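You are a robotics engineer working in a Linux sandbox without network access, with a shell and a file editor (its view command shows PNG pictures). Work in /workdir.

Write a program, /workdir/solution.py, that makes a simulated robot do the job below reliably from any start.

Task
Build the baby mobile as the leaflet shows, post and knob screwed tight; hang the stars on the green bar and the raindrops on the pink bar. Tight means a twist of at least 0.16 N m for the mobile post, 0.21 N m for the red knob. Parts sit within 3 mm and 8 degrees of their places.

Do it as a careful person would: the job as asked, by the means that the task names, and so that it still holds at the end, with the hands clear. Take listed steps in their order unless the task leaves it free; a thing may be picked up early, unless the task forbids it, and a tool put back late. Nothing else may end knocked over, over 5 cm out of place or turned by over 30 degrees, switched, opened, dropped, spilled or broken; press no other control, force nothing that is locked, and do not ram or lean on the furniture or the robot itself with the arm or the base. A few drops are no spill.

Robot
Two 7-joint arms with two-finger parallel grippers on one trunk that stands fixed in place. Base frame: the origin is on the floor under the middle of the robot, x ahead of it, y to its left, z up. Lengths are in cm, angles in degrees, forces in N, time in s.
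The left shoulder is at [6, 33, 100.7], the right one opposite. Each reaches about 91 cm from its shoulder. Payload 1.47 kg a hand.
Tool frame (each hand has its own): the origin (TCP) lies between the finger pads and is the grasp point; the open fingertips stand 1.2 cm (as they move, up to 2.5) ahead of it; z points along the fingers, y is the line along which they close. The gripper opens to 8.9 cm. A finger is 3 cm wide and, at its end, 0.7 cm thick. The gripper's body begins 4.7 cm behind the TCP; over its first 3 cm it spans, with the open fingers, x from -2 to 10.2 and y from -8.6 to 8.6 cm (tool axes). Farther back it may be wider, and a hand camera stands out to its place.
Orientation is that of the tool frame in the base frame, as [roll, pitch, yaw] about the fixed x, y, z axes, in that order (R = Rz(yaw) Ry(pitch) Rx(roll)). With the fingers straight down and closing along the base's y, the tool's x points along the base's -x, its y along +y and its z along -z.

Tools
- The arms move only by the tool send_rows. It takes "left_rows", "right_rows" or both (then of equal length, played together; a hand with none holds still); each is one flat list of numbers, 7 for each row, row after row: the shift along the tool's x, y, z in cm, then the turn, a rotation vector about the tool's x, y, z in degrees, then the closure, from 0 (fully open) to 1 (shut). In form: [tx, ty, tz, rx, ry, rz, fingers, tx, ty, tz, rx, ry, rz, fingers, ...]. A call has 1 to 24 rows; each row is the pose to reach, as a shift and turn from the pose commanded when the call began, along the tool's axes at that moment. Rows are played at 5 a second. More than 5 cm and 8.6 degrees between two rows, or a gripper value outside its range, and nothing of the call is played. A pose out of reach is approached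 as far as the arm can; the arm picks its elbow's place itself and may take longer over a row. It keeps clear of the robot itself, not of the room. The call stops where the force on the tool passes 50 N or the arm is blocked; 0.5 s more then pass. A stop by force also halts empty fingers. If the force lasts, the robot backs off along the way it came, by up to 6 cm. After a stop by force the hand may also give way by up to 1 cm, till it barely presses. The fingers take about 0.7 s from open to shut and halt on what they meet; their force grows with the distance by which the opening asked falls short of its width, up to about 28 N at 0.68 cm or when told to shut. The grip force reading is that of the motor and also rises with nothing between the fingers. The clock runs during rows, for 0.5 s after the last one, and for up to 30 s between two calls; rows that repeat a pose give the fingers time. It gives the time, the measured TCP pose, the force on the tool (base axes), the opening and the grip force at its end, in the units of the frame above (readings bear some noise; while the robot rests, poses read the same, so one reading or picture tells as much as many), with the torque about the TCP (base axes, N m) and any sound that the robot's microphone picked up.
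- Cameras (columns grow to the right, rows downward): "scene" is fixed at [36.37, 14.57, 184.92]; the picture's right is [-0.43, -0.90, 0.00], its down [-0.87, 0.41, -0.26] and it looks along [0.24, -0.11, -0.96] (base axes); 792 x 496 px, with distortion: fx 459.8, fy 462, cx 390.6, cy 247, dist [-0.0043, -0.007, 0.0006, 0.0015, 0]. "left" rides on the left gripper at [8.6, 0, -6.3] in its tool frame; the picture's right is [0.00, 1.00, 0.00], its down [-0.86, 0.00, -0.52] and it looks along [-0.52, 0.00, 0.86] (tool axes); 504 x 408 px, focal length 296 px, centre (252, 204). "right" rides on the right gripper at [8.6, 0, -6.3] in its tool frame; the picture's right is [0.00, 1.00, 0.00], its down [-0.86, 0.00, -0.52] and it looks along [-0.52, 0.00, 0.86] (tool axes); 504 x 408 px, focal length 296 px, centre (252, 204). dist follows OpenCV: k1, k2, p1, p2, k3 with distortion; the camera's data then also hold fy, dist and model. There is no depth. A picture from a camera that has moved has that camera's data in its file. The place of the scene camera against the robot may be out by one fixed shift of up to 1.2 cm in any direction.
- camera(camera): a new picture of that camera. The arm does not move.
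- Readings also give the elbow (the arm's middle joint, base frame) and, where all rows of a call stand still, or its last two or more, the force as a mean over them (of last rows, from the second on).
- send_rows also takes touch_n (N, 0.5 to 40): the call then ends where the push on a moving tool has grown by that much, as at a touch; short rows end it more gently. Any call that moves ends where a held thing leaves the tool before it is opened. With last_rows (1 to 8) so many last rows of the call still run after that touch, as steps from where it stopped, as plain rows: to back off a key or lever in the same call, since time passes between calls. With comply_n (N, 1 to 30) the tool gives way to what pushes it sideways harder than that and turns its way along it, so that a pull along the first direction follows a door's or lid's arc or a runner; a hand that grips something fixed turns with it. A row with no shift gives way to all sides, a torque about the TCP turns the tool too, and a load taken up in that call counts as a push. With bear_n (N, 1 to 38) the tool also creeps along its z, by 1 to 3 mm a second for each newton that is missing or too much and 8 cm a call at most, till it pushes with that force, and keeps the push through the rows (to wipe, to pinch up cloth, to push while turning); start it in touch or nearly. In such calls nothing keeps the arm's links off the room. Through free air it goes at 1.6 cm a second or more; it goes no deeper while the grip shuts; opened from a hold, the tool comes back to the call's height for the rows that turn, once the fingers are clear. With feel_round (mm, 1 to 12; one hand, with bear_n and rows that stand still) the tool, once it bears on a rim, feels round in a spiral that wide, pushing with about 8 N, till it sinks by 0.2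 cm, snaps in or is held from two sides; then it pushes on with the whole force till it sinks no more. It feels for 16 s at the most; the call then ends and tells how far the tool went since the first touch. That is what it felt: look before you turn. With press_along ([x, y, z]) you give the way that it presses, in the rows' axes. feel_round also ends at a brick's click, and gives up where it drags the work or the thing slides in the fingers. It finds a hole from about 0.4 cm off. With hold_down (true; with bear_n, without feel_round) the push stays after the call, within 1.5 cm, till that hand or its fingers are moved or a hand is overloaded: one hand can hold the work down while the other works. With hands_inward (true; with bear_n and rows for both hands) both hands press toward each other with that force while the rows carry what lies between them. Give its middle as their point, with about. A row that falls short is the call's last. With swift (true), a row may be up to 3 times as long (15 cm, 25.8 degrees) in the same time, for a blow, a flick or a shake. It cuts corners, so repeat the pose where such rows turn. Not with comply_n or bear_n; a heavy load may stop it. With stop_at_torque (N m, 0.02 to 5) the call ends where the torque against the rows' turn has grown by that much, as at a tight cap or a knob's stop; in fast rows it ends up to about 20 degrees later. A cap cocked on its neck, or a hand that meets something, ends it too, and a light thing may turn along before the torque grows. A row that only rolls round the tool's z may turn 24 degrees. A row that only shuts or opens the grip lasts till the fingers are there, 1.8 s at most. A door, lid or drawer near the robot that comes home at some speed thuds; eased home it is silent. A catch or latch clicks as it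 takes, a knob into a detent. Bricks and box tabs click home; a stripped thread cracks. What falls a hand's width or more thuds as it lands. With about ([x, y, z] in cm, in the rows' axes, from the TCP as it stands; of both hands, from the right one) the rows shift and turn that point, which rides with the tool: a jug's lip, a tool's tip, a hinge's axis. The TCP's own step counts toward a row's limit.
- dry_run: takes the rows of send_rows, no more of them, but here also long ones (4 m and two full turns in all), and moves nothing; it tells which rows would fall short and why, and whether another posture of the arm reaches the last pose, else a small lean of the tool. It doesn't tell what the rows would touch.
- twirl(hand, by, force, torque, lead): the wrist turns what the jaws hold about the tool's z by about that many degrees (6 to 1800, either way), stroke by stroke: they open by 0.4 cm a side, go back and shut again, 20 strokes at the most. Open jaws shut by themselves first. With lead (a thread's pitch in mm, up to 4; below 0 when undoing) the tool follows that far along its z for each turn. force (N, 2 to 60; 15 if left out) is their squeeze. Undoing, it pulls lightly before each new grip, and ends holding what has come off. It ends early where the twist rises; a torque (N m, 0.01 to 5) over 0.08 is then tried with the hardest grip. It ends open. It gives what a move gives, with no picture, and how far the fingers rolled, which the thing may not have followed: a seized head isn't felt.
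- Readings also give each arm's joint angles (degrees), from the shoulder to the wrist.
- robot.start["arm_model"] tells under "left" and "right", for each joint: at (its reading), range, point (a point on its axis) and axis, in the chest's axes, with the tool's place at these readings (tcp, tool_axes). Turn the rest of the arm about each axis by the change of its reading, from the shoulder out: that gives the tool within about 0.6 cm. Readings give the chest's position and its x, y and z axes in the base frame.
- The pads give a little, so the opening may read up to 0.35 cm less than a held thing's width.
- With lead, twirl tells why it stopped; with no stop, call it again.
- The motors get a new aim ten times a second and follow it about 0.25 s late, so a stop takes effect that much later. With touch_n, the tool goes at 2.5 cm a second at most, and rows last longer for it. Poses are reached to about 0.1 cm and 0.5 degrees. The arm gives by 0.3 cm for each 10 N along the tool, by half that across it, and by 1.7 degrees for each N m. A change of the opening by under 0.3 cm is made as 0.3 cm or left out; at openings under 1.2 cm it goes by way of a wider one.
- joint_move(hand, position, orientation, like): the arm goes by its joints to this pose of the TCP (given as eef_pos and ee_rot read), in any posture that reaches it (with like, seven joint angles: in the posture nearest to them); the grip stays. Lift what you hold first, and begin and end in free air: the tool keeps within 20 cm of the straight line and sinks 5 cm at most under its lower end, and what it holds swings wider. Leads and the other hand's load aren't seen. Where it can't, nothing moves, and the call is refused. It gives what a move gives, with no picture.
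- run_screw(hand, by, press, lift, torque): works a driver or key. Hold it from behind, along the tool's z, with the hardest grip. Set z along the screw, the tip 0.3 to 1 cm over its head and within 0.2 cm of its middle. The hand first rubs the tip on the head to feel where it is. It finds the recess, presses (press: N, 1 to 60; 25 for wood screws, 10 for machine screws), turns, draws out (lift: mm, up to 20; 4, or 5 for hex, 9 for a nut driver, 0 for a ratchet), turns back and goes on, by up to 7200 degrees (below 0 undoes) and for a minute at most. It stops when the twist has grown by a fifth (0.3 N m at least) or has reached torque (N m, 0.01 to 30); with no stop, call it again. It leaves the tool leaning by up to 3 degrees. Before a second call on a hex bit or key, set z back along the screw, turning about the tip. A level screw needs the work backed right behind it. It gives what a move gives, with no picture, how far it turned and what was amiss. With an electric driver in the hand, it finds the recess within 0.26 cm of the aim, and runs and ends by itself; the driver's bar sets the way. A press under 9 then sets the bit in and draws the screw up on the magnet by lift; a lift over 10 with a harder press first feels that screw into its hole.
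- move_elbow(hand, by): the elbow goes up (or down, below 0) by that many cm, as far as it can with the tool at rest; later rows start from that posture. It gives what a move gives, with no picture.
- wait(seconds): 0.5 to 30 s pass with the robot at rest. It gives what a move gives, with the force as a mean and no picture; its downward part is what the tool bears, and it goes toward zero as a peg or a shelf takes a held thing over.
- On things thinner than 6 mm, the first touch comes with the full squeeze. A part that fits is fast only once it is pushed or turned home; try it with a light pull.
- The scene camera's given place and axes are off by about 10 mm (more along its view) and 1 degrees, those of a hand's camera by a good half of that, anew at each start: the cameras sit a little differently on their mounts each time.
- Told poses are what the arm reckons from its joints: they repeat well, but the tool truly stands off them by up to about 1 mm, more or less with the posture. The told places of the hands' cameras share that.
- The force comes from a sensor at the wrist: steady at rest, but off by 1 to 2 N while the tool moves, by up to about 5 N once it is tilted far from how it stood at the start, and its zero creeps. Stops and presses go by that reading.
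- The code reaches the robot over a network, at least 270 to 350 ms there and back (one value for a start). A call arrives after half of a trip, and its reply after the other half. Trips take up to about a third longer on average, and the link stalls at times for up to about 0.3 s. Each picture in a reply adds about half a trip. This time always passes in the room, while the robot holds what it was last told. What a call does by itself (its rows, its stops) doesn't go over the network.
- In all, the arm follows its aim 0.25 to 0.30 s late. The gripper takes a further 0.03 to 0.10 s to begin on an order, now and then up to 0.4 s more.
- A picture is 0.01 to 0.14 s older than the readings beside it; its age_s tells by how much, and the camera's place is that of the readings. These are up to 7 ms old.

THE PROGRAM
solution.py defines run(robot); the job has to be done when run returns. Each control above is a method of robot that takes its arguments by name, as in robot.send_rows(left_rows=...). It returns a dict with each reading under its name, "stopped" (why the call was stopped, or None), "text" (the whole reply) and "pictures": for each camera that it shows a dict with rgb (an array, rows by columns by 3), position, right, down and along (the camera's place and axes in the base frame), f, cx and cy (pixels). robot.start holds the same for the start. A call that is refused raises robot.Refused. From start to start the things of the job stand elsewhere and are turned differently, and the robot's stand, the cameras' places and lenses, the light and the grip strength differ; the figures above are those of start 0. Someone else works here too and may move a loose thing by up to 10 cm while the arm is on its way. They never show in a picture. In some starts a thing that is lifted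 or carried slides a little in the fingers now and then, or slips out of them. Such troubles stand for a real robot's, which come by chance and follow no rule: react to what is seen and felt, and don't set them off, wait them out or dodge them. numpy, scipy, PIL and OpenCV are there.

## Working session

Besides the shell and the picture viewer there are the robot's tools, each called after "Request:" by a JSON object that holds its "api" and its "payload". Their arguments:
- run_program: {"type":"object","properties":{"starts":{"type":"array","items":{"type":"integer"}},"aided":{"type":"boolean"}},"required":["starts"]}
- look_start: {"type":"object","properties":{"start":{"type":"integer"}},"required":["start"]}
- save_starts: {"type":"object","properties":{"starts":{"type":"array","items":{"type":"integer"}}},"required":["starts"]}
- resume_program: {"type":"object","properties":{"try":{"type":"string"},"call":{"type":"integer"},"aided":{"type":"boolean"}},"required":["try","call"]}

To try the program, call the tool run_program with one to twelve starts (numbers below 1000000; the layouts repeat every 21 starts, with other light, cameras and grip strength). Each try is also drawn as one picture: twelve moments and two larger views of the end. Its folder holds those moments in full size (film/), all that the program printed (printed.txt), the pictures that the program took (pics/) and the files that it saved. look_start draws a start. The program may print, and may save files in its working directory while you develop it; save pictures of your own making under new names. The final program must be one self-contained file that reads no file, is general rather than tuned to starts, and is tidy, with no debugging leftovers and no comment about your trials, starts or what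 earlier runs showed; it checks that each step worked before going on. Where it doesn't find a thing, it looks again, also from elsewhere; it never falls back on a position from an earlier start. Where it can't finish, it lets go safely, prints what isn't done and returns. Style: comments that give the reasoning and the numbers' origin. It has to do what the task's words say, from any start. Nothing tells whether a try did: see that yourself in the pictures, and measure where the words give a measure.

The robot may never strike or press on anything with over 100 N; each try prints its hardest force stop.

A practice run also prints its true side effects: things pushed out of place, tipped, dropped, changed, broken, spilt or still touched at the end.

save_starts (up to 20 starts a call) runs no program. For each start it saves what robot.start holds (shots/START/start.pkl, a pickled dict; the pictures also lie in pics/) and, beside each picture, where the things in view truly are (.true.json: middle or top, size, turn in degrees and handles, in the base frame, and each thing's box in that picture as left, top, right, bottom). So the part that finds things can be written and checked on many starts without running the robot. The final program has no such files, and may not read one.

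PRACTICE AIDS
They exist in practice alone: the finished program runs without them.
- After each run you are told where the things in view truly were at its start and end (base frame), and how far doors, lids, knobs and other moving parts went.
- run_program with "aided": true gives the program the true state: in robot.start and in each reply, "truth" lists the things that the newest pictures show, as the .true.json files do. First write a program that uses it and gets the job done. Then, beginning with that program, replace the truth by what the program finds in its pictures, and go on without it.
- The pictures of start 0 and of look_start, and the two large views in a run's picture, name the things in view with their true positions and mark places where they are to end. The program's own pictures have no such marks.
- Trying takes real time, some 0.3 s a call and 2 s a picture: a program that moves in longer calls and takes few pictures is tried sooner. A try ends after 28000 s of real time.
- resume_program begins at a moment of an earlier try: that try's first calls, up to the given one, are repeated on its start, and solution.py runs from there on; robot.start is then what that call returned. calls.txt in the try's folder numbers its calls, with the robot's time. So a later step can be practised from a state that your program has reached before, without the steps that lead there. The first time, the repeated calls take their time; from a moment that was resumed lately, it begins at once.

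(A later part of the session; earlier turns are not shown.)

```bash
cd /workdir; cat m/3_arm.py
```

```text
# ---------------------------------------------------------------- arm kinematics

APART = 19  # the robot lets a wrist come about 18 cm near the other arm's column


class Chain:
    """One arm's joints, in degrees, from the model that the robot gives at the start."""

    def __init__(self, start, side):
        model = start['arm_model'][side]
        chest, tool = shift(start['chest position']), shift(model['tcp'])
        chest[:3, :3] = np.transpose(start['chest axes'])
        tool[:3, :3] = np.transpose(model['tool_axes'])
        self.tool = chest @ frame(tool[:3, 2], tool[:3, 0], place(tool))
        self.at, self.range = np.array(model['at']), np.array(model['range'])
        self.points = carry(chest, np.array(model['point']))
        self.axes = unit(np.array(model['axis']) @ chest[:3, :3].T)
        # With all joints at zero the arm stands straight up in the x-z plane.
        upright, points, axes = (part[0] for part in self.forward(np.zeros((1, 7))))
        self.shoulder = points[0]
        self.neighbour = carry(chest, np.array(model['point']) * (1, -1, 1))[0]  # the other shoulder
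        self.signs = np.sign(axes @ (Y + Z))
        links = np.diff(points[[0, 3, 4]], axis=0)
        self.lengths, self.slants = norm(links), np.arctan2(links[:, 0], links[:, 2])
        self.wrist_side, _, self.wrist_back = np.abs(place(upright) - points[4])

    def forward(self, joints):
        """Tool poses, joint points and joint axes for a stack of joint angles."""
        steps = turn(((joints - self.at)[..., None] * self.axes).reshape(-1, 3)).reshape(-1, 7, 4, 4)
        steps[..., :3, 3] = self.points - np.einsum('njab,jb->nja', steps[..., :3, :3], self.points)
        for j in range(1, 7):
            steps[:, j] = steps[:, j - 1] @ steps[:, j]
        points = np.einsum('njab,jb->nja', steps[..., :3, :3], self.points) + place(steps)
        return steps[:, 6] @ self.tool, points, np.einsum('njab,jb->nja', steps[..., :3, :3], self.axes)

    def solve(self, poses):
        """Elbow-up joint angles for a stack of tool poses, and their strain (inf: out of reach)."""
        up, down = self.branch(poses, 1), self.branch(poses, -1)
        better = down[1] < up[1]
        return np.where(better[:, None], down[0], up[0]), np.where(better, down[1], up[1])

    def branch(self, poses, bend):
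        """The wrist sits to the forearm's side of the tool's axis, so the two are found in turns."""
        along, (upper, fore) = poses[:, :3, 2], self.lengths
        back = place(poses) - self.wrist_back * along - self.shoulder
        forearm = unit(back) - 0.4 * Z
        for _ in range(6):
            side = -bend * unit(forearm - along * np.sum(forearm * along, 1, keepdims=True))
            wrist = back + self.wrist_side * side
            out, span = unit(wrist * (X + Y)), norm(wrist)
            elbow = np.arccos(np.clip((span ** 2 - upper ** 2 - fore ** 2) / (2 * upper * fore), -1, 1))
            lean = (np.arctan2(norm(wrist[:, :2]), wrist[:, 2])
                    - np.arctan2(fore * np.sin(elbow), upper + fore * np.cos(elbow)))
            dip = (lean + elbow - self.slants[1])[:, None]
            before, forearm = forearm, out * np.sin(dip) + Z * np.cos(dip)
        hinge = np.cross(along, side)

        def roll(a, b, axis):
            return np.arctan2(np.sum(np.cross(a, b) * axis, 1), np.sum(a * b, 1))

        joints = np.degrees(np.column_stack([
            np.arctan2(out[:, 1], out[:, 0]), lean - self.slants[0], 0 * lean,
            elbow + self.slants[0] - self.slants[1], roll(np.cross(Z, out), hinge, forearm),
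            roll(forearm, along, hinge), roll(-side, poses[:, :3, 0], along)])) * self.signs
        room = np.minimum(joints - self.range[:, 0], self.range[:, 1] - joints).min(1)
        elbow, wrist_turn, wrist_bend = np.degrees(elbow), np.abs(joints[:, 4]), np.abs(joints[:, 5])
        apart = level_distance(wrist + self.shoulder, self.neighbour) - APART
        reached = ((elbow > 12) & (room > 12) & (wrist_turn < 135) & (apart > 3)
                   & (norm(forearm - before) < 0.02))
        # A straight elbow or wrist leaves the arm no way to make small corrections.
        strain = (2 * ramp(elbow, 40, 10) ** 2 + ramp(room, 40, 10) + ramp(wrist_bend, 35, 10)
                  + (wrist_turn / 110) ** 2 + (joints[:, 6] / 220) ** 2 + 0.5 * (bend < 0)
                  + ramp(apart, 12, 3))
        return joints, np.where(reached, strain, np.inf)

    def follow(self, poses, joints):
        """The joint angles by which the robot will track these rows, or None if it cannot.

        Like its controller, this takes the least joint motion from each row to the next.
        """
        path = []
        for pose in poses:
            before = joints
            for _ in range(8):
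                now, points, axes = (part[0] for part in self.forward(joints[None]))
                error = np.r_[(place(pose) - place(now)) / 30,
                              np.radians(rotation_vector(pose @ inverse(now)))]
                if norm(error) < 2e-3:
                    break
                jacobian = np.vstack([np.cross(axes, place(now) - points).T / 30, axes.T])
                joints = joints + np.degrees(
                    jacobian.T @ np.linalg.solve(jacobian @ jacobian.T + 1e-3 * np.eye(6), error))
            room = np.minimum(joints - self.range[:, 0], self.range[:, 1] - joints).min()
            if norm(error) > 4e-3 or room < 2 or np.abs(joints - before).max() > 25:
                return None
            path.append(joints)

    def links(self, joints):
        """Balls along the forearm and wrist, for a stack of joint angles."""
        points = self.forward(joints)[1]
        share = np.linspace(0, 1, 5)[:, None]
        return points[:, 3, None] * (1 - share) + points[:, 4, None] * share, np.full(5, 6.0)


def straight(start, goal, step=3.0, step_angle=7.0):
    """Rows along a straight line, with no more than these steps between them."""
    offset, vector = place(goal) - place(start), rotation_vector(goal @ inverse(start))
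    count = int(max(norm(offset) / step, norm(vector) / step_angle)) + 1
    share = np.arange(1, count + 1)[:, None] / count
    poses = turn(share * vector) @ start
    poses[:, :3, 3] = place(start) + share * offset
    return poses


class Room:
    """What must not be touched: the table's plane and the skins of the given bodies."""

    FAR = 4.0  # larger gaps are all as good

    def __init__(self, bodies):
        points = [carry(b.pose, b.shape.skin) for b in bodies] + [np.zeros((1, 3))]
        self.tree = cKDTree(np.vstack(points))

    def gap(self, centres, radii, table=True):
        """For each set of balls, its least distance from anything."""
        distance = self.tree.query(centres, distance_upper_bound=np.max(radii) + self.FAR)[0]
        if table:
            distance = np.minimum(distance, centres[..., 2] - TABLE)
        return np.minimum((distance - radii).min(-1), self.FAR)

    def hand_gap(self, poses, gap, table=True):
        balls = hand_balls(gap)
        return self.gap(carry(poses, balls[:, :3]), balls[:, 3], table)

    def body_gap(self, poses, shape, table=True):
        return self.gap(carry(poses, shape.skin[thin(shape.skin, 0.9)]), 0, table)


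# ---------------------------------------------------------------- moving an arm

SPARE = 1.3  # how much wider than a part the fingers open


class Arm:
    """Moves one arm and keeps its latest readings."""

    def __init__(self, robot, side):
        self.robot, self.side = robot, side
        self.chain = Chain(robot.start, side)
        self.outward = np.sign(self.chain.shoulder[1])
        self.closure, self.held, self.parked = 0.0, None, False
        self.gripped = self.first_seen = None  # the held part's pose at first: as aimed, as fitted
        self.missed = []  # poses that it did not get to
        self.random = np.random.default_rng(0)
        self.read(robot.start)
        self.camera = Camera(robot.start['pictures'][side], self.pose)

    def read(self, reply):
        def reading(name):
            return np.array(reply[f'{self.side}_{name}'], float)

        self.pose = shift(reading('eef_pos'))
        self.pose[:3, :3] = Rotation.from_euler('xyz', reading('ee_rot'), degrees=True).as_matrix()
        self.joints, self.gap = reading('joint angles'), float(reading('finger_gap'))
        self.force, self.torque = reading('contact_force'), reading('torque')

    def rest(self):
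        self.read(self.robot.wait(seconds=0.5))

    def look(self):
        """A View from the hand, taken at rest so that picture and reading agree."""
        self.rest()
        picture = self.robot.camera(camera=self.side)['pictures'][self.side]
        fingers = [Body('finger', shape, shift((0, side * self.gap / 2, fingertip(self.gap))), self)
                   for shape, side in zip(FINGERS, (-1, 1))]
        return View(picture, self.camera, self.pose, fingers)

    def send(self, poses, **options):
        """Plays the poses as rows; tells why it stopped, if it did.

        Rows count from the measured pose, so each call also makes up for the last one's error.
        """
        for first in range(0, len(poses), 24):
            if first and not alike(self.pose, poses[first], 5, 8.6):  # the most that a row may step
                return 'it fell short'
            steps = inverse(self.pose) @ np.array(poses[first:first + 24])
            rows = np.c_[place(steps), rotation_vector(steps), np.full(len(steps), self.closure)]
            reply = self.robot.send_rows(**{self.side + '_rows': rows.ravel().tolist()}, **options)
            self.read(reply)
            if self.held and self.gap < 0.3:
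                lost = self.unload()
                lost.sure = False
                raise Trouble(f'the {lost.name} slipped out of the fingers')
            if reply['stopped']:
                return reply['stopped']
        return None

    def play(self, poses):
        self.parked = False
        stopped = self.send(poses)
        if stopped or norm(place(self.pose) - place(poses[-1])) > 1.0:
            self.missed.append(poses[-1])
            raise Trouble(f'the {self.side} arm did not arrive: {stopped or "out of reach"}')

    def line(self, goal, step=3.0, step_angle=7.0):
        self.play(straight(self.pose, goal, step, step_angle))

    def settle(self, goal):
        """Goes to a near pose as exactly as the readings can tell."""
        for _ in range(3):
            self.line(goal, 1.5, 5)
            if alike(goal, self.pose, 0.035, 0.16):
                break

    def feel(self, goal, step=0.2, force=3.0):
        """Goes slowly toward the goal; True if it touched something on the way."""
        return bool(self.send(straight(self.pose, goal, step, 2), touch_n=force))

    def approach(self, goal):
        """Brings the empty fingers to a part, ready to stop should they meet something."""
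        if not self.feel(goal, 0.4, 5):
            self.settle(goal)
        elif norm(place(goal) - place(self.pose)) > 0.4:
            self.missed.append(goal)
            raise Trouble(f'the {self.side} fingers met something')

    def fingers(self, gap):
        closure = float(np.clip(1 - gap / OPEN, 0, 1))
        if abs(closure - self.closure) > 0.01:
            self.closure = closure
            self.send([self.pose])

    def grip(self, width):
        """Shuts the fingers; True if they stop at that width. The pads give by up to 0.35 cm."""
        self.fingers(0)
        return -0.5 < self.gap - width < 0.3

    def let_go(self, back):
        """Opens a little and draws the fingers back along their length."""
        if self.closure == 1:
            self.fingers(self.gap + SPARE)
        self.line(self.pose @ shift(-back * Z), 1.5)

    def unload(self):
        """Books the held body as lying where it is now."""
        body, self.held = self.held, None
        body.pose, body.holder = self.pose @ body.pose, None
        return body

    def upright(self, point, roll):
        """The tool pointing down at the point, rolled clockwise from the middle of the last joint."""
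        pose = frame(-Z, point - self.chain.shoulder, point)
        return pose @ turn((roll + self.outward * self.chain.solve(pose[None])[0][0, 6]) * Z)

    def roll_to(self, goal, angle):
        """Rolls the empty hand by that angle about its own axis, and ends at the goal."""
        self.play(goal @ turns(Z, np.linspace(-angle, 0, int(abs(angle) / 20) + 2)))
        self.settle(goal)

    def leeway(self, room, poses):
        """The least distance of the hand and its load from anything, for each pose."""
        gaps = room.hand_gap(poses, self.gap)
        return np.minimum(gaps, room.body_gap(poses @ self.held.pose, self.held.shape)) if self.held else gaps

    def clearance(self, room, poses, joints):
        """The same, with the forearm and the robot's own columns taken into account."""
        links, radii = self.chain.links(joints)
        # The arm's own column stands under its shoulder; the hand is about 12 cm in radius.
        return np.min([self.leeway(room, poses), room.gap(links, radii),
                       level_distance(links, self.chain.neighbour).min(1) - APART,
                       level_distance(place(poses), self.chain.shoulder) - 22], 0)

    def rows_along(self, corners):
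        """Evenly spaced rows, and their joint angles, along a polyline of joint angles."""
        joints = np.vstack([np.linspace(a, b, int(np.abs(b - a).max() / 2) + 2)
                            for a, b in zip(corners, corners[1:])])
        poses = self.chain.forward(joints)[0]
        steps = inverse(poses[:-1]) @ poses[1:]
        size = np.maximum(norm(place(steps)) / (3.0 if self.held else 4.0),
                          norm(rotation_vector(steps)) / 7.5)
        length = np.r_[0, np.cumsum(size)]
        marks = np.linspace(0, length[-1], int(length[-1]) + 2)
        joints = np.column_stack([np.interp(marks, length, column) for column in joints.T])
        return self.chain.forward(joints)[0], joints

    def doorways(self, pose, joints, count):
        """Joint angles at the pose or, ever more often, at a pose 10 cm back from it or over it."""
        ways = (Z, -pose[:3, 2], unit((self.chain.shoulder - place(pose)) * (X + Y)))
        paths = (self.chain.follow(straight(pose, shift(10 * way) @ pose), joints) for way in ways)
        ends = np.array([joints] + [path[-1] for path in paths if path is not None])
        far = self.random.random(count) < np.linspace(-0.2, 2, count)
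        return ends[far * self.random.integers(len(ends), size=count), None]

    def detours(self, goal, end, hazard, count=600):
        """Polylines of joint angles to the goal, over random corners; the cheapest first.

        hazard(points) is the price of carrying the load over those points.
        """
        first, last = self.doorways(self.pose, self.joints, count), self.doorways(goal, end, count)
        share = self.random.choice((0, 0.15, 0.35), (count, 2, 1)) * [[1], [-1]] + [[0], [1]]
        detour = self.random.normal((0, -14, 0, 6, 0, 0, 0), (14, 14, 0, 18, 0, 10, 0), (count, 2, 7))
        detour[..., 5] -= detour[..., 1] + detour[..., 3]  # the wrist keeps the tool's pitch
        detour *= (2.5 * np.linspace(0, 1, count) ** 1.3)[:, None, None]
        middle = np.clip(first + share * (last - first) + detour, *(self.chain.range + (8, -8)).T)
        corners = np.concatenate([0 * first + self.joints, first, middle, last, 0 * last + end], 1)
        halves = corners.repeat(2, 1)
        halves = (halves[:, 1:] + halves[:, :-1]) / 2
        points = place(self.chain.forward(halves.reshape(-1, 7))[0]).reshape(count, -1, 3)
        price = norm(np.diff(points, axis=1)).sum(1) + 0.1 * norm(np.diff(corners, axis=1)).sum(1)
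        if self.held:
            price += hazard(points).sum(1)
        return corners[np.argsort(price)]

    def route(self, goal, room, hazard):
        """Rows to the goal that keep clear of the room, or None."""
        (end,), (strain,) = self.chain.solve(goal[None])
        if strain == np.inf:
            return None
        at_ends = self.clearance(room, np.array([self.pose, goal]), np.array([self.joints, end]))
        for margin in (2.5, 1.8, 1.2, 1.2):  # the arm cuts corners by about 1 cm
            for way in self.detours(goal, end, hazard):
                poses, joints = self.rows_along(way)
                poses[-1] = goal
                gone = np.r_[0, np.cumsum(norm(np.diff(place(poses), axis=0)))]
                need = np.minimum(margin, np.minimum(at_ends[0] + gone / 8,
                                                     at_ends[1] + (gone[-1] - gone) / 8) - 0.25)
                if (self.clearance(room, poses, joints) < need).any():
                    continue
                between = np.vstack([straight(a, b, 1.0) for a, b in zip(poses, poses[1:])])
                if self.leeway(room, between).min() < min(0.8, at_ends.min() - 0.25):
                    continue  # a thin peg fits between two rows
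                joints = self.chain.follow(poses, self.joints)
                if joints is not None and room.gap(*self.chain.links(joints)).min() > 0.5:
                    return poses[1:]
        return None

    def strain(self, poses):
        """The price of each pose for this arm; poses like one that it has missed cost more."""
        strain = self.chain.solve(poses)[1]
        for missed in self.missed:
            parallel = norm((poses - missed)[:, :3, :3]).max(1) < 0.4
            strain += 3 * (parallel & (norm(place(poses) - place(missed)) < 12))
        return strain

    def park(self):
        """Also takes the elbow-up posture that all plans assume; rows slowly drift away from it."""
        joints = self.chain.solve(self.parking[None])[0][0]
        if np.abs(joints - self.joints).max() > 8:
            angles = Rotation.from_matrix(self.parking[:3, :3]).as_euler('xyz', degrees=True)
            self.read(self.robot.joint_move(hand=self.side, position=place(self.parking).tolist(),
                                            orientation=angles.tolist(), like=joints.tolist()))
        self.parked = True

    @property
    def parking(self):
        """Beside the work, high over the table, the camera facing away from the robot."""
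        return frame(-Z, X + 0.8 * self.outward * Y, self.chain.shoulder + (27, 23 * self.outward, 3))
```

```bash
cd /workdir; cat m/4_bench.py
```

```text
# ---------------------------------------------------------------- knowing where things are

SPOTS = grid(115, 0.6)[in_work_area(grid(115, 0.6))] + TABLE * Z
CLOSE = 0.55  # the share of an outline that has to lie on edges for a fit to be believed


class Bench:
    """The two arms, and what is known about the things on the table."""

    def __init__(self, robot):
        self.robot = robot
        self.arms = [Arm(robot, 'left'), Arm(robot, 'right')]
        self.scene_camera = Camera(robot.start['pictures']['scene'])
        self.leaflet, self.mobile = Body('leaflet', LEAFLET), Body('foot', FOOT)
        self.post, self.drum, self.knob = Body('post', POST), Body('drum', DRUM), Body('knob', KNOB)
        self.green, self.pink = Body('green bar', GREEN), Body('pink bar', PINK)
        # Large things come first, so that small ones are not sought in their colours.
        self.bodies = [self.leaflet, self.mobile, self.green, self.pink, self.post,
                       Body('star', STAR), Body('star', STAR), Body('raindrop', RAINDROP),
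                       Body('raindrop', RAINDROP), self.knob, self.drum]
        self.table = None
        self.hung = {}  # ornament: seat

    def others(self, *bodies):
        return [b for b in self.bodies if b.pose is not None and not b.holder and b not in bodies]

    def hiding(self, body):
        """All that may hide the body from a hand's camera."""
        return self.others(body) + [a.held for a in self.arms if a.held and a.held is not body]

    def free_seats(self, shape):
        return [seat for seat in PLACES[shape] if not any(np.allclose(seat, s) for s in self.hung.values())]

    def off_table(self, points):
        """How far points are outside the part of the table that is known to be there."""
        return (points[..., :2] @ self.table[:, :2].T + self.table[:, 2]).max(-1)

    def hazard(self, points):
        """A price for having a part over these points: what falls off the table is lost for good."""
        return np.maximum(self.off_table(points) + 8, 0)

    def nearest_arm(self, point):
        return min(self.arms, key=lambda arm: level_distance(arm.chain.shoulder, point))

    # ------------------------------------------------------------ going places

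    def go(self, arm, goal):
        """Moves an arm clear of everything, once the other one is out of its way."""
        for other in self.arms:
            if other is not arm:
                self.park(other)
        self.travel(arm, goal)

    def travel(self, arm, goal):
        rows = arm.route(goal, Room(self.others()), self.hazard)
        if rows is None:
            arm.missed.append(goal)
            raise Trouble(f'the {arm.side} arm has no free way')
        arm.play(rows)
        if abs(arm.joints[2]) > 25:  # the elbow has swung out on the way
            arm.read(self.robot.move_elbow(hand=arm.side, by=15))

    def park(self, arm):
        if not arm.parked:
            self.travel(arm, arm.parking)
            arm.park()

    # ------------------------------------------------------------ looking

    def scene(self):
        return View(self.robot.camera(camera='scene')['pictures']['scene'], self.scene_camera)

    def sought(self, body, views, others, near=None, reach=15):
        """The best Fit of the body near a point or anywhere, or None."""
        spots = SPOTS if near is None else SPOTS[level_distance(SPOTS, near) < reach]
        if body is not self.mobile:
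            if self.mobile.pose is not None:  # it may have fallen on the foot
                spots = spots + np.outer(level_distance(spots, place(self.mobile.pose)) < 6.5, 2.4 * Z)
            return locate(body, views, others, spots)
        foot = locate(Body('foot', FOOT), views, others, spots)
        if body.shape is FOOT:
            return foot
        # The bars may hide the foot, so the mobile is also tried where it stood.
        return max((self.turned(shift(place(each.pose) - place(body.pose)) @ body.pose, views, others)
                    for each in [body] + ([foot.body] if foot else [])), key=lambda each: each.worth)

    def turned(self, pose, views, others):
        """The best Fit of the mobile at this place, whichever way its bars point by now."""
        yaws = [0] if self.green in self.bodies else range(-90, 90, 15)
        fits = [fit([self.mobile.at(each)], [STANDING], views, others, (2, 1, 0.5, 0.15))[0]
                for each in pose @ turns(Z, yaws)]
        # Where the bars do not show, all headings fit alike, and the given one is kept.
        return max(zip(fits, yaws), key=lambda each: each[0].worth * (1 if each[1] else 1.1))[0]

    def believe(self, body, result, sure=True):
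        """Takes over a fitted pose: for sure if the edges support it, else only as a hint."""
        if result is None or sure and result.support < CLOSE:
            return False
        body.pose, body.sure = result.body.pose, sure
        if body is self.mobile:
            body.pose = frame(Z, body.pose[:3, 0], place(body.pose) * (X + Y) + TABLE * Z)
        return True

    def survey(self):
        """Finds everything, and learns how the three cameras really sit."""
        for arm in self.arms:
            arm.park()
            arm.fingers(OPEN)
        scene = self.scene()
        for body in self.bodies:
            self.believe(body, self.sought(body, [scene], self.others(body)), sure=False)
        views = [view for arm in self.arms for view in self.calibrate(arm)]
        for body in self.bodies[1:]:
            near = None if body.pose is None else body.middle
            nearest = views if near is None else sorted(
                views, key=lambda view: level_distance(place(view.tool), near))[:4]
            seen = [b for b in self.others(body) if b.sure or b is self.leaflet]
            self.believe(body, self.sought(body, nearest, seen, near, 7))
        seen = [body for body in self.bodies if body.sure]
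        if len(seen) < 5:
            raise Trouble('too few parts are in sight')
        fit(seen, [FIXED] * len(seen), [scene], (), (4, 3, 2, 1.2, 0.6, 0.3), self.scene_camera)
        if not any(self.believe(self.leaflet, self.sought(self.leaflet, each, seen), sure=False)
                   for each in ([scene], views)):
            raise Trouble('the leaflet is not in sight')
        base = carry(self.leaflet.pose, np.array([(x, y, 0) for x in (-19, 19) for y in (2, 17)]))
        self.table = table_sides(scene, np.vstack([base, *(body.middle for body in seen)]))

    def find_rest(self):
        """Seeks afresh what the hands have not seen yet; its first sighting may have been wrong."""
        rest = [body for body in self.bodies[1:] if not body.sure]
        for body in rest:
            body.pose = None
        for body in rest:
            self.find(body)

    def calibrate(self, arm):
        """Four views from one spot, a quarter roll apart.

        The camera's error turns with the hand while the parts stay put, so the fit can tell the
        two apart. The fingers, whose place is known, tie the camera to the tool.
        """
        middles = np.array([b.middle for b in self.others(self.leaflet)] + [65 * X])
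        out = middles[np.argsort(level_distance(middles, arm.chain.shoulder))[:5]].mean(0)
        out = (out - arm.chain.shoulder) * (X + Y)
        spot = arm.chain.shoulder * (X + Y) + unit(out) * min(norm(out), 56) + (TABLE + 24) * Z
        self.go(arm, arm.upright(spot, -135))
        views = [arm.look()]
        for _ in range(3):
            arm.roll_to(arm.pose @ turn(90 * Z), 90)
            views.append(arm.look())
        fingers, bare = views[0].fingers, [view.without_fingers() for view in views]
        fit(fingers, [FIXED] * 2, bare, (), (1.6, 1.2, 0.6, 0.3, 0.15), arm.camera)
        seen = []
        for body in self.others(self.leaflet):
            result = self.sought(body, views, seen + [b for b in self.others() if b is self.leaflet],
                                 body.middle, 7)
            seen += [result.body] if result else []
        slacks = [LEANING if body.shape is POST else LYING for body in seen]
        fit(seen + fingers, slacks + [FIXED] * 2, bare, camera=arm.camera)
        return views

    def refresh(self, view, *apart):
        """Checks that the things in view are where they were; someone may have moved one."""
        for body in self.others(*apart):
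            if not view.inside(view.project(body.middle[None]))[0]:
                continue
            result, = fit([body], [LEVEL], [view], self.hiding(body), (0.6, 0.3, 0.15))
            if result.support > CLOSE or result.bad < 40 or body is self.leaflet:
                continue
            if not self.believe(body, self.sought(body, [view], self.hiding(body), body.middle)):
                self.believe(body, self.sought(body, [self.scene()], self.others(body), body.middle),
                             sure=False)

    def sight(self, body, views):
        """Measures a loose body in close views; it is sought round its place if it is not there."""
        result = way_up(refit(body, views, self.hiding(body)), body.pose, views, self.hiding(body))
        if result.support < 0.8:  # it may even have moved between the views
            again = self.sought(body, views[-1:], self.hiding(body), body.middle)
            if again and again.support > result.support + 0.1:
                result = again
        if not self.believe(body, result):
            body.sure = False
            raise Trouble(f'the {body.name} is not where it was')

    def inspect(self, point):
        """Views of the point from two sides, by the nearer hand unless its load is in the way."""
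        first, second = sorted(self.arms, key=lambda arm: (bool(arm.held), arm is not self.nearest_arm(point)))
        return self.look_at(first, point) or self.look_at(second, point)

    def look_at(self, arm, point):
        out = unit((point - arm.chain.shoulder) * (X + Y))
        ways = np.vstack([frame(out * np.sin(tilt) - Z * np.cos(tilt), out) @ turns(Z, range(0, 360, 30))
                          for tilt in np.radians((0, 20, 40))])
        rays = carry(ways @ arm.camera.told, np.outer((28, 36, 48), Z))
        poses = (shift(point - rays) @ ways[:, None]).reshape(-1, 4, 4)
        lines = point - place(poses @ arm.camera.told)
        # While the place of the post or of the mobile is in doubt, the hand stays above their height.
        lowest = TABLE + (12 if self.post.sure and self.mobile.sure else 31)
        free = (Room(self.others()).hand_gap(poses, arm.gap) > 3) & (place(poses)[:, 2] > lowest)
        prices = np.where(free, arm.strain(poses) + norm(lines) / 15, np.inf)
        views = []
        for _ in range(2):
            best = prices.argmin()
            if prices[best] < np.inf:
                self.go(arm, poses[best])
                views.append(arm.look())
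                prices += 3 * ramp(angle_between(lines, lines[best]), 45, 0)
        return views

    def find(self, body):
        """Looks from the scene camera, where the body was last, then all over the table."""
        for arm in self.arms:
            self.park(arm)
        hint = self.sought(body, [self.scene()], self.others(body))
        points = [b.middle for b in (hint and hint.body, body) if b and b.pose is not None]
        self.believe(body, hint, sure=False)
        points += [spot for spot in grid(100, 25) + TABLE * Z if self.off_table(spot) < 12]
        for point in points:
            views = self.inspect(point * (X + Y) + (TABLE + (body is self.mobile) * body.shape.centre[2]) * Z)
            results = [self.sought(body, views, self.hiding(body))] if views else []
            if views and body is not self.mobile and level_distance(point, place(self.mobile.pose)) < 25:
                results += self.perched(body, views)
            # Chance matches with other things' edges are worth about 1.5, true ones 4 and more.
            results = [result for result in results if result and result.worth > 2.5]
            if self.believe(body, max(results, key=lambda result: result.worth, default=None)):
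                return
        raise Trouble(f'the {body.name} is nowhere to be seen')

    def perched(self, body, views):
        """Fits of the body on the mobile, where it may have landed on or over its place."""
        yaws = range(-90, 90, 15) if body in (self.green, self.pink) else [0]
        return [fit([body.at(self.mobile.pose @ shift(height * Z) @ seat @ yaw)], [LEANING], views,
                    self.others(body))[0]
                for seat in self.free_seats(body.shape) for height in (0, 1.2) for yaw in turns(Z, yaws)]
```

```bash
cd /workdir; cat m/5_handle.py
```

```text
# ---------------------------------------------------------------- taking and putting down

BACK = 5.0      # the straight way of the empty hand to and from a part
LIFT = 5.0 * Z  # the straight way of a part from and to the table
NEAR = 61.0     # within this distance of its shoulder a hand works upright over the mobile
FLOOR = 0.24    # the least height of the fingers over the table

# A place for a part in the mobile's frame, the way to it from free air, and its price.
Goal = namedtuple('Goal', 'seat entry price')
# What a part is fetched for: by which arms, to which goals, and a choice of the holds that suit.
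Errand = namedtuple('Errand', 'arms goals suitable', defaults=((), lambda holds: holds))


def usable(arm, room, pose, entry, holds, enough=np.inf):
    """The holds that work for a part at this pose, with what they cost there.

    The hand has to fit round the part, come and go along its own axis, and take the part along
    the entry. The cheapest holds are checked first, until there are enough.
    """
    tools = pose @ holds.poses
    prices = np.full(holds.count, np.inf)
    for width in np.unique(holds.widths):
        balls = np.vstack([hand_balls(width), hand_balls(width + SPARE)])
        same = np.flatnonzero(holds.widths == width)
        lowest = (tools[same, 2, :3] @ balls[:, :3].T - balls[:, 3]).min(1) + tools[same, 2, 3]
        prices[same[lowest > TABLE + FLOOR]] = 0
    prices[tools[:, 2, 2] > 0.42] = np.inf  # the wrist would hang down to the table
    for stations in (tools, tools @ shift(-BACK * Z), shift(entry) @ tools):
        left = prices < np.inf
        prices[left] = np.maximum(prices[left], arm.strain(stations[left]) if left.any() else 0)
    # Fingers that point upward, or a camera below them, lose the table as a plain background.
    holds = holds.dearer(prices + 2 * ramp(tools[:, 2, 0], -0.2, -0.8) + 4 * ramp(tools[:, 2, 2], 0, 1))
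    prices = np.full(holds.count, np.inf)
    for first in range(0, holds.count, 200):
        batch = holds.where(slice(first, first + 200))
        tools = pose @ batch.poses
        gaps = np.min([room.gap(*arm.chain.links(arm.chain.solve(each)[0])) - spare for each, spare
                       in ((tools, 1.5), (tools @ shift(-BACK * Z), 0.5), (shift(entry) @ tools, 0.5))], 0)
        for width in np.unique(batch.widths):
            same = batch.widths == width
            for share in (0, 0.5, 1):
                empty, loaded = tools[same] @ shift(-share * BACK * Z), shift(share * entry) @ tools[same]
                gaps[same] = np.min([gaps[same], room.hand_gap(empty, width + SPARE, False),
                                     room.hand_gap(loaded, width, False)], 0)
        prices[first:first + 200] = np.where(gaps > 0.35, 2.5 * ramp(gaps, 2, 0.35) ** 2, np.inf)
        if np.isfinite(prices).sum() >= enough:
            break
    return holds.dearer(prices)


def on_axis(holds):
    """The holds from above whose TCP is on the part's axis, as nearly as a real grip gets."""
    return holds.where((holds.poses[:, 2, 2] < -0.99) & (norm(place(holds.poses)[:, :2]) < 0.55))


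def by_end(holds):
    """The holds near a bar's +x end that come from its underside, slanting toward its middle."""
    along = holds.poses[:, :3, 2]
    tips = place(holds.poses) + fingertip(2.4) * along
    return holds.where((tips[:, 0] > 6.9) & (along[:, 0] < -0.45) & (along[:, 2] > 0.45))


def on_end(pose, angle=68):
    """A lying bar's pose with its +x end raised by that angle, about the bead at its other end."""
    return pose @ swing(np.eye(4), -13.1 * X, -angle * Y)


def laying_arc(pose, hold):
    """The tool's way from a bar that stands on its end, till the bar lies and the tool is upright."""
    start = on_end(pose) @ hold
    upright = unit(np.cross(Z, start[:3, 2])) * angle_between(start[:3, 2], -Z)
    pads = [place(on_end(pose, angle) @ shift((8.3, 0, -0.3))) for angle in range(68, 3, -4)]
    return np.array([shift(point - pads[0]) @ swing(start, pads[0], min(k / 13, 1) * upright)
                     for k, point in enumerate(pads)])


def cheapest(options):
    """The option whose last item, a Holds, has the lowest price; None if all are empty."""
    return min((option for option in options if option[-1].count),
               key=lambda option: option[-1].prices[0], default=None)


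class Handling(Bench):
    """Gets parts into a hand in the way that their next step needs."""

    def builder(self):
        """The arm that stacks and screws: the one on the side where those parts lie."""
        parts = [b.middle for b in (self.post, self.drum, self.green, self.pink, self.knob)]
        return self.nearest_arm(np.mean(parts, 0))

    def user(self, part):
        return self.nearest_arm(part.middle) if part.shape in (STAR, RAINDROP) else self.builder

    def way_out(self, body):
        """How a loose part leaves its place: up, or off the peg that it hangs on."""
        if body.pose[2, 3] < TABLE + 15:
            return LIFT * (body is not self.mobile)
        if body.shape in (STAR, RAINDROP):
            return 4 * unit((place(body.pose) - place(self.mobile.pose)) * (X + Y))
        return (TABLE + 28 - body.pose[2, 3]) * Z

    def ways_to_take(self, arm, body, room, holds):
        """Those of the holds that work where the body lies; if it is in a hand, the one it has."""
        if not body.holder:
            return usable(arm, room, body.pose, self.way_out(body), holds)
        own = Holds(inverse(body.pose)[None], np.array([arm.gap]), np.zeros(1))
        return own.where(np.array([body.holder is arm]))

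    def plan(self, body, errand, room, base=None):
        """The cheapest (arm, goal, holds) that gets the body to a goal in one go, or None.

        base: the frame that the goals are given in, if it is not the mobile as it stands.
        """
        pose, suitable, options = self.mobile.pose if base is None else base, errand.suitable, []
        for arm in errand.arms:
            holds = suitable(self.ways_to_take(arm, body, room, suitable(holds_of(body.shape))))
            options += [(arm, goal, usable(arm, room, pose @ goal.seat, pose[:3, :3] @ goal.entry,
                                           holds.dearer(goal.price), 60)) for goal in errand.goals]
        return cheapest(options)

    def fetch(self, body, errand):
        """Gets the body into a hand that can take it to a goal; returns that arm and goal."""
        for _ in range(12):
            if not body.holder and not body.sure:
                self.find(body)
            firm = not body.holder or body.sure and self.check_grip(body.holder, body.holder.look())
            plan = firm and self.plan(body, errand, Room(self.others(body)))
            if not plan:
                self.move_aside(body, errand)
            elif body.holder:
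                return plan[:2]
            else:
                self.take(plan[0], body, plan[2])
        raise Trouble(f'there is no way to hold the {body.name}')

    def take(self, arm, body, wanted):
        """Looks from afar and from near, grips the body by one of the holds, and lifts it."""
        holds, views = wanted, []
        for back in (14, BACK, BACK, BACK, BACK):
            station = body.pose @ holds.poses[:1] @ shift(-back * Z)
            if back > BACK and (arm.strain(station) > 3 or Room(self.others()).hand_gap(station, OPEN) < 2):
                continue
            arm.fingers(holds.widths[0] + SPARE)
            self.go(arm, station[0])
            views = views[-1:] + [arm.look()]
            self.sight(body, views)
            self.refresh(views[-1], body)
            holds = self.ways_to_take(arm, body, Room(self.others(body)), wanted)
            if not holds.count:
                raise Trouble(f'the {body.name} cannot be taken as planned')
            steps = inverse(arm.pose) @ body.pose @ holds.poses @ shift(-BACK * Z)
            astray = norm(place(steps)) / 1.5 + norm(rotation_vector(steps)) / 12
            best = (holds.prices + 0.3 * astray).argmin()
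            holds = holds.where([best])
            if astray[best] < 1.5:
                break
        else:
            raise Trouble(f'the {body.name} does not stay put')
        grasp, width, way_out = body.pose @ holds.poses[0], holds.widths[0], self.way_out(body)
        arm.fingers(width + SPARE)
        arm.line(grasp @ shift(-(BACK - 1) * Z))
        arm.approach(grasp)
        if not arm.grip(width):
            body.sure = False
            arm.missed.append(grasp)
            raise Trouble(f'the fingers did not get the {body.name}')
        # The pads centre the part and square it up; along them it stays where it lay.
        short = inverse(arm.pose) @ grasp
        body.pose = shift(place(short) * (X + Z)) @ turn(rotation_vector(short) * Y) @ inverse(holds.poses[0])
        body.holder, arm.held = arm, body
        result, = fit([body], [GRIPPED], [arm.look()], self.others())
        arm.first_seen = result.body.pose if result.support > CLOSE else body.pose
        arm.gripped = body.pose = body.pose if alike(body.pose, arm.first_seen, 0.4, 4) else arm.first_seen
        arm.line(shift(way_out) @ arm.pose, 1.5)

    def check_grip(self, arm, view):
        """Measures how the part sits between the pads, since it may have slid or swung.

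        One view from so near is off by up to 2 mm, but always alike: only the change since the
        first view of this grip counts.
        """
        body, others = arm.held, self.others()
        result, = fit([body.at(arm.first_seen)], [GRIPPED], [view], others)
        for steps, doubt in ((range(-1, 2), 0.8), (range(-4, 5), 0.65)):
            if result.support < doubt:
                swings = [0] if body.shape is KNOB else steps  # a near ball does not show its swing
                poses = [shift((x, 0, z)) @ swing(body.pose, 2 * Z, 18 * k * Y)
                         for x, z, k in itertools.product(steps, (0, 1), swings)]
                if body.shape in (STAR, RAINDROP):  # the ring can also roll between the pads
                    poses += [*body.pose @ turns(Z, range(-36, 37, 6))]
                best = max((fit([body.at(pose)], [GRIPPED], [view], others)[0] for pose in poses),
                           key=lambda each: each.worth)
                result = best if best.worth > 1.2 * result.worth else result
        if not self.believe(body, result):
            return False
        # A shift along the line of sight hardly shows, and the fit wanders by 5 mm that way.
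        sight, change = unit(place(body.pose) - place(view.camera.told)), place(body.pose - arm.first_seen)
        still = alike(shift(-0.85 * sight * (sight @ change)) @ body.pose, arm.first_seen, 0.14, 2.6)
        body.pose = arm.gripped if still else body.pose @ inverse(arm.first_seen) @ arm.gripped
        return True

    def release(self, arm):
        """Lets go and backs off; returns a view of what was let go."""
        arm.unload()
        arm.let_go(BACK)
        return arm.look()

    def free_places(self, body, user, room, site):
        """(price, pose) of places on the table that suit the user's arm, cheapest first."""
        here = carry(body.holder.pose, body.middle[None])[0] if body.holder else body.middle
        spots = grid(100, 2.5) + TABLE * Z
        spots = spots[self.off_table(spots) < -3]
        prices = (0.3 * np.maximum(np.abs(level_distance(spots, user.chain.shoulder) - 52) - 7, 0)
                  + 0.02 * level_distance(spots, here)
                  + 4 * ramp(level_distance(spots, site), 26, 10)    # the hand needs room there
                  + 2 * ramp(self.off_table(spots), -10, -3))         # it may be nudged, or roll
        spots, prices = spots[prices < prices.min() + 8], prices[prices < prices.min() + 8]
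        core, found = 0.6 * body.shape.corners + 0.4 * body.shape.centre, []
        for number, rest in enumerate(body.shape.rests):
            for yaw in turns(Z, range(0, 360, 30)):
                poses = shift(spots) @ yaw @ rest
                gaps = room.body_gap(poses, body.shape, False)
                total = prices + 4 * number + 3 * ramp(gaps, 4, 1.5)
                good = np.flatnonzero((gaps > 1.5) & (self.off_table(carry(poses, core)).max(1) < -1))
                good = good[np.argsort(total[good])]
                good = good[np.sort(thin(spots[good], 7))[:8]]
                found += zip(total[good], poses[good])
        return sorted(found, key=lambda each: each[0])

    def ways_to_put(self, body, ways, room, places, over=0):
        """(arm, pose, holds) for the first 30 places that one of the ways reaches, cheapest first."""
        options = (cheapest((arm, twin, usable(arm, room, shift(over * Z) @ twin, LIFT, holds.dearer(price), 60))
                            for arm, holds in ways.items() for twin in body.shape.rolled(pose))
                   for price, pose in places)
        return sorted(itertools.islice(filter(None, options), 30), key=lambda option: option[2].prices[0])

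    def move_aside(self, body, errand, coming=()):
        """Puts the body where the errand can be done from, or else at least somewhere better.

        coming: bodies that stand for room that will be needed later; the last is the mobile.
        """
        room, later = Room(self.others(body)), Room([*self.others(body), *coming])
        ways = {arm: self.ways_to_take(arm, body, room, holds_of(body.shape)) for arm in self.arms}
        if not any(holds.count for holds in ways.values()):
            return self.free(body)
        site = place((self.mobile, *coming)[-1].pose)
        user = min(errand.arms, key=lambda arm: level_distance(arm.chain.shoulder, site))
        places = self.free_places(body, user, later, site)
        options = self.ways_to_put(body, ways, room, places)
        if body.holder and not options:
            # Anywhere will do; if the part has slid, the fingertips may meet the table before it.
            anywhere = self.free_places(body, body.holder, later, site)
            options = (self.ways_to_put(body, ways, room, anywhere)
                       or self.ways_to_put(body, ways, room, anywhere, 1.2))
        if not options:
            if body.holder:
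                raise Trouble(f'there is no place for the {body.name}')
            return self.free(body)

        def serves(pose, errand=errand, base=None):
            there = Body(body.name, body.shape, pose)
            return self.plan(there, errand, later, base) if errand.goals else self.handy(there, errand.arms, later)

        choice = next((option for option in options if serves(option[1])), None)
        if not choice:  # it takes two moves, and the first has to lead on to a place that serves
            good = itertools.islice(filter(serves, (pose for _, pose in places[:48:5])), 4)
            onward = Errand(self.arms, [Goal(pose, LIFT, 0) for pose in good])
            choice = next((option for option in options if serves(option[1], onward, np.eye(4))), options[0])
        arm, pose, holds = choice
        if not body.holder:
            self.take(arm, body, holds)
        self.set_down(arm, pose)

    def handy(self, body, arms, room):
        """Whether one of the arms can take the body without much strain."""
        holds = holds_of(body.shape)
        return any((usable(arm, room, body.pose, LIFT, holds, 1).prices < 6).any() for arm in arms)

    def set_down(self, arm, pose):
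        body = arm.held
        self.go(arm, shift(LIFT) @ pose @ inverse(body.pose))
        view = arm.look()
        self.check_grip(arm, view)
        self.refresh(view)
        if Room(self.others()).body_gap(pose[None], body.shape, False) < 0.7:
            raise Trouble(f'the place for the {body.name} is taken')
        goal = pose @ inverse(body.pose)
        if not (arm.feel(shift(1.0 * Z) @ goal, 0.4, 6) or arm.feel(shift(-2.5 * Z) @ goal, 0.12)):
            raise Trouble(f'the {body.name} did not meet the table')
        view = self.release(arm)
        body.pose = pose
        self.sight(body, [view])

    def turn_over(self, bar):
        """Rights a bar that lies upside down, which no grip on the table can do by itself.

        Held by one end, it is stood on its other end, a little past upright. Then the hand comes
        down in an arc, and the bar swings between the pads till it lies on its proper side.
        """
        arm, room, goals = self.builder, Room(self.others(bar)), []
        usual = frame(Z - X, -Z, (10, 0, -2))  # a hold at 45 degrees, the camera away from the table
        for price, pose in self.free_places(bar, arm, room, place(self.mobile.pose)):
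            arc = laying_arc(pose, usual)
            if pose[2, 2] > 0.9 and room.hand_gap(arc, 2.4 + SPARE, False).min() > 1:
                goals.append(Goal(inverse(self.mobile.pose) @ on_end(pose), LIFT, price + arm.strain(arc).max()))
        goals = sorted((goal for goal in goals if goal.price < np.inf), key=lambda goal: goal.price)[:12]
        if not goals:
            raise Trouble(f'there is no room to turn the {bar.name} over')
        pose = on_end(self.mobile.pose @ self.fetch(bar, Errand([arm], goals, by_end))[1].seat, -68)
        arc = laying_arc(pose, inverse(bar.pose))
        self.go(arm, shift(LIFT) @ arc[0])
        arm.feel(shift(-Z) @ arc[0], 0.3)
        if not arm.send(arc[1:], touch_n=20):
            arm.feel(shift(-2.5 * Z) @ arc[-1], 0.15, 6)
        view = self.release(arm)
        bar.pose = pose
        self.sight(bar, [view])

    def free(self, body):
        """Helps a part that no hand can take: by a push, or by taking a neighbour away."""
        room, shoulder = Room(self.others(body)), self.nearest_arm(body.middle).chain.shoulder
        offsets = []
        for offset in carry(turns(Z, range(0, 360, 20)), np.outer((2.5, 5), X)).reshape(-1, 3):
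            poses = shift(np.linspace(0 * offset, offset, 6)) @ body.pose
            gaps = np.minimum(room.body_gap(poses, body.shape, False), 2.5)  # room for a finger
            there = body.at(poses[-1])
            before, after = (max(level_distance(b.middle, shoulder), NEAR) for b in (body, there))
            if (gaps.min() > min(gaps[0], 1) - 0.2
                    and self.off_table(there.middle) < max(self.off_table(body.middle), -2)):
                gain = before - after + gaps[-1] - gaps[0] + 6 * self.handy(there, self.arms, room)
                offsets += [(gain, offset)] if gain > 1.5 else []
        for _, offset in sorted(offsets, key=lambda each: -each[0]):
            ways = [way for arm in self.arms for way in self.ways_to_push(arm, body, offset, room)]
            if ways:
                return self.push(body, *min(ways, key=lambda way: way[0])[1:])
        own = Room([body])
        near = [b for b in self.others(body, self.leaflet, self.mobile)
                if own.body_gap(b.pose[None], b.shape, False)[0] < Room.FAR
                and self.handy(b, self.arms, Room(self.others(b)))]
        if not near:
            raise Trouble(f'the {body.name} is out of reach')
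        neighbour = min(near, key=lambda b: level_distance(b.middle, shoulder))
        lane = shift(np.outer((0, 5, 10), unit((shoulder - body.middle) * (X + Y)))) @ body.pose
        return self.clear_away(neighbour, [body.at(pose) for pose in lane], self.mobile.pose)

    def ways_to_push(self, arm, body, offset, room):
        """(price, arm, start, end) for the shut fingers to push the body by that offset."""
        own, tips, way = Room([body]), hand_balls(0), unit(offset)
        out, across = unit((body.middle - arm.chain.shoulder) * (X + Y)), np.cross(Z, way)
        breadth = np.ptp(carry(body.pose, body.shape.skin) @ across)
        leans = [toward(heading(out) + aside) * np.tan(np.radians(tilt))
                 for tilt in (20, 32, 43) for aside in (0, -45, 45)]
        for share, lean, roll in itertools.product(
                (0, -0.3, 0.3) if breadth > 12 else (0,), [0, *leans], range(0, 360, 90)):
            tool = frame(lean - Z, way) @ turn(roll * Z)
            height = TABLE + 0.4 - (carry(tool, tips[:, :3])[:, 2] - tips[:, 3]).min()
            aim = (body.middle + share * breadth * across - fingertip(0) * tool[:3, 2]) * (X + Y) + height * Z
            poses = shift(aim - np.outer(np.arange(body.shape.radius + 6, 0, -0.4), way)) @ tool
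            free = np.minimum.accumulate(own.hand_gap(poses, 0, False)) > 1.0
            if free[0] and not free[-1]:
                start = poses[free.sum() - 1]
                path = shift([LIFT, *np.linspace(0 * way, offset + way, 5)]) @ start
                price = arm.strain(path).max() + 2 * abs(share)
                if price < np.inf and min(room.hand_gap(path, 0, False).min(),
                                          room.gap(*arm.chain.links(arm.chain.solve(path)[0])).min() - 1) > 0.5:
                    yield price, arm, start, path[-1]

    def push(self, body, arm, start, end):
        arm.fingers(0)
        self.go(arm, shift(LIFT) @ start)
        was = body.middle
        self.sight(body, [arm.look()])
        if level_distance(was, body.middle) < 0.7:
            arm.approach(start)
            arm.feel(end, 0.4, 8)
            way = place(arm.pose) - place(start)
            body.pose, body.sure = shift(0.8 * way * (X + Y)) @ body.pose, False
            arm.line(shift(-0.8 * unit(way)) @ arm.pose)
            arm.line(shift(LIFT) @ arm.pose)

    def clear_away(self, part, lane, site):
        """Takes a part out of a lane of bodies, and away from the mobile that will stand at the site."""
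        if not part.sure:
            self.find(part)
        self.move_aside(part, Errand([self.user(part)]), [*lane, Body('mobile', ENVELOPE, site)])
```

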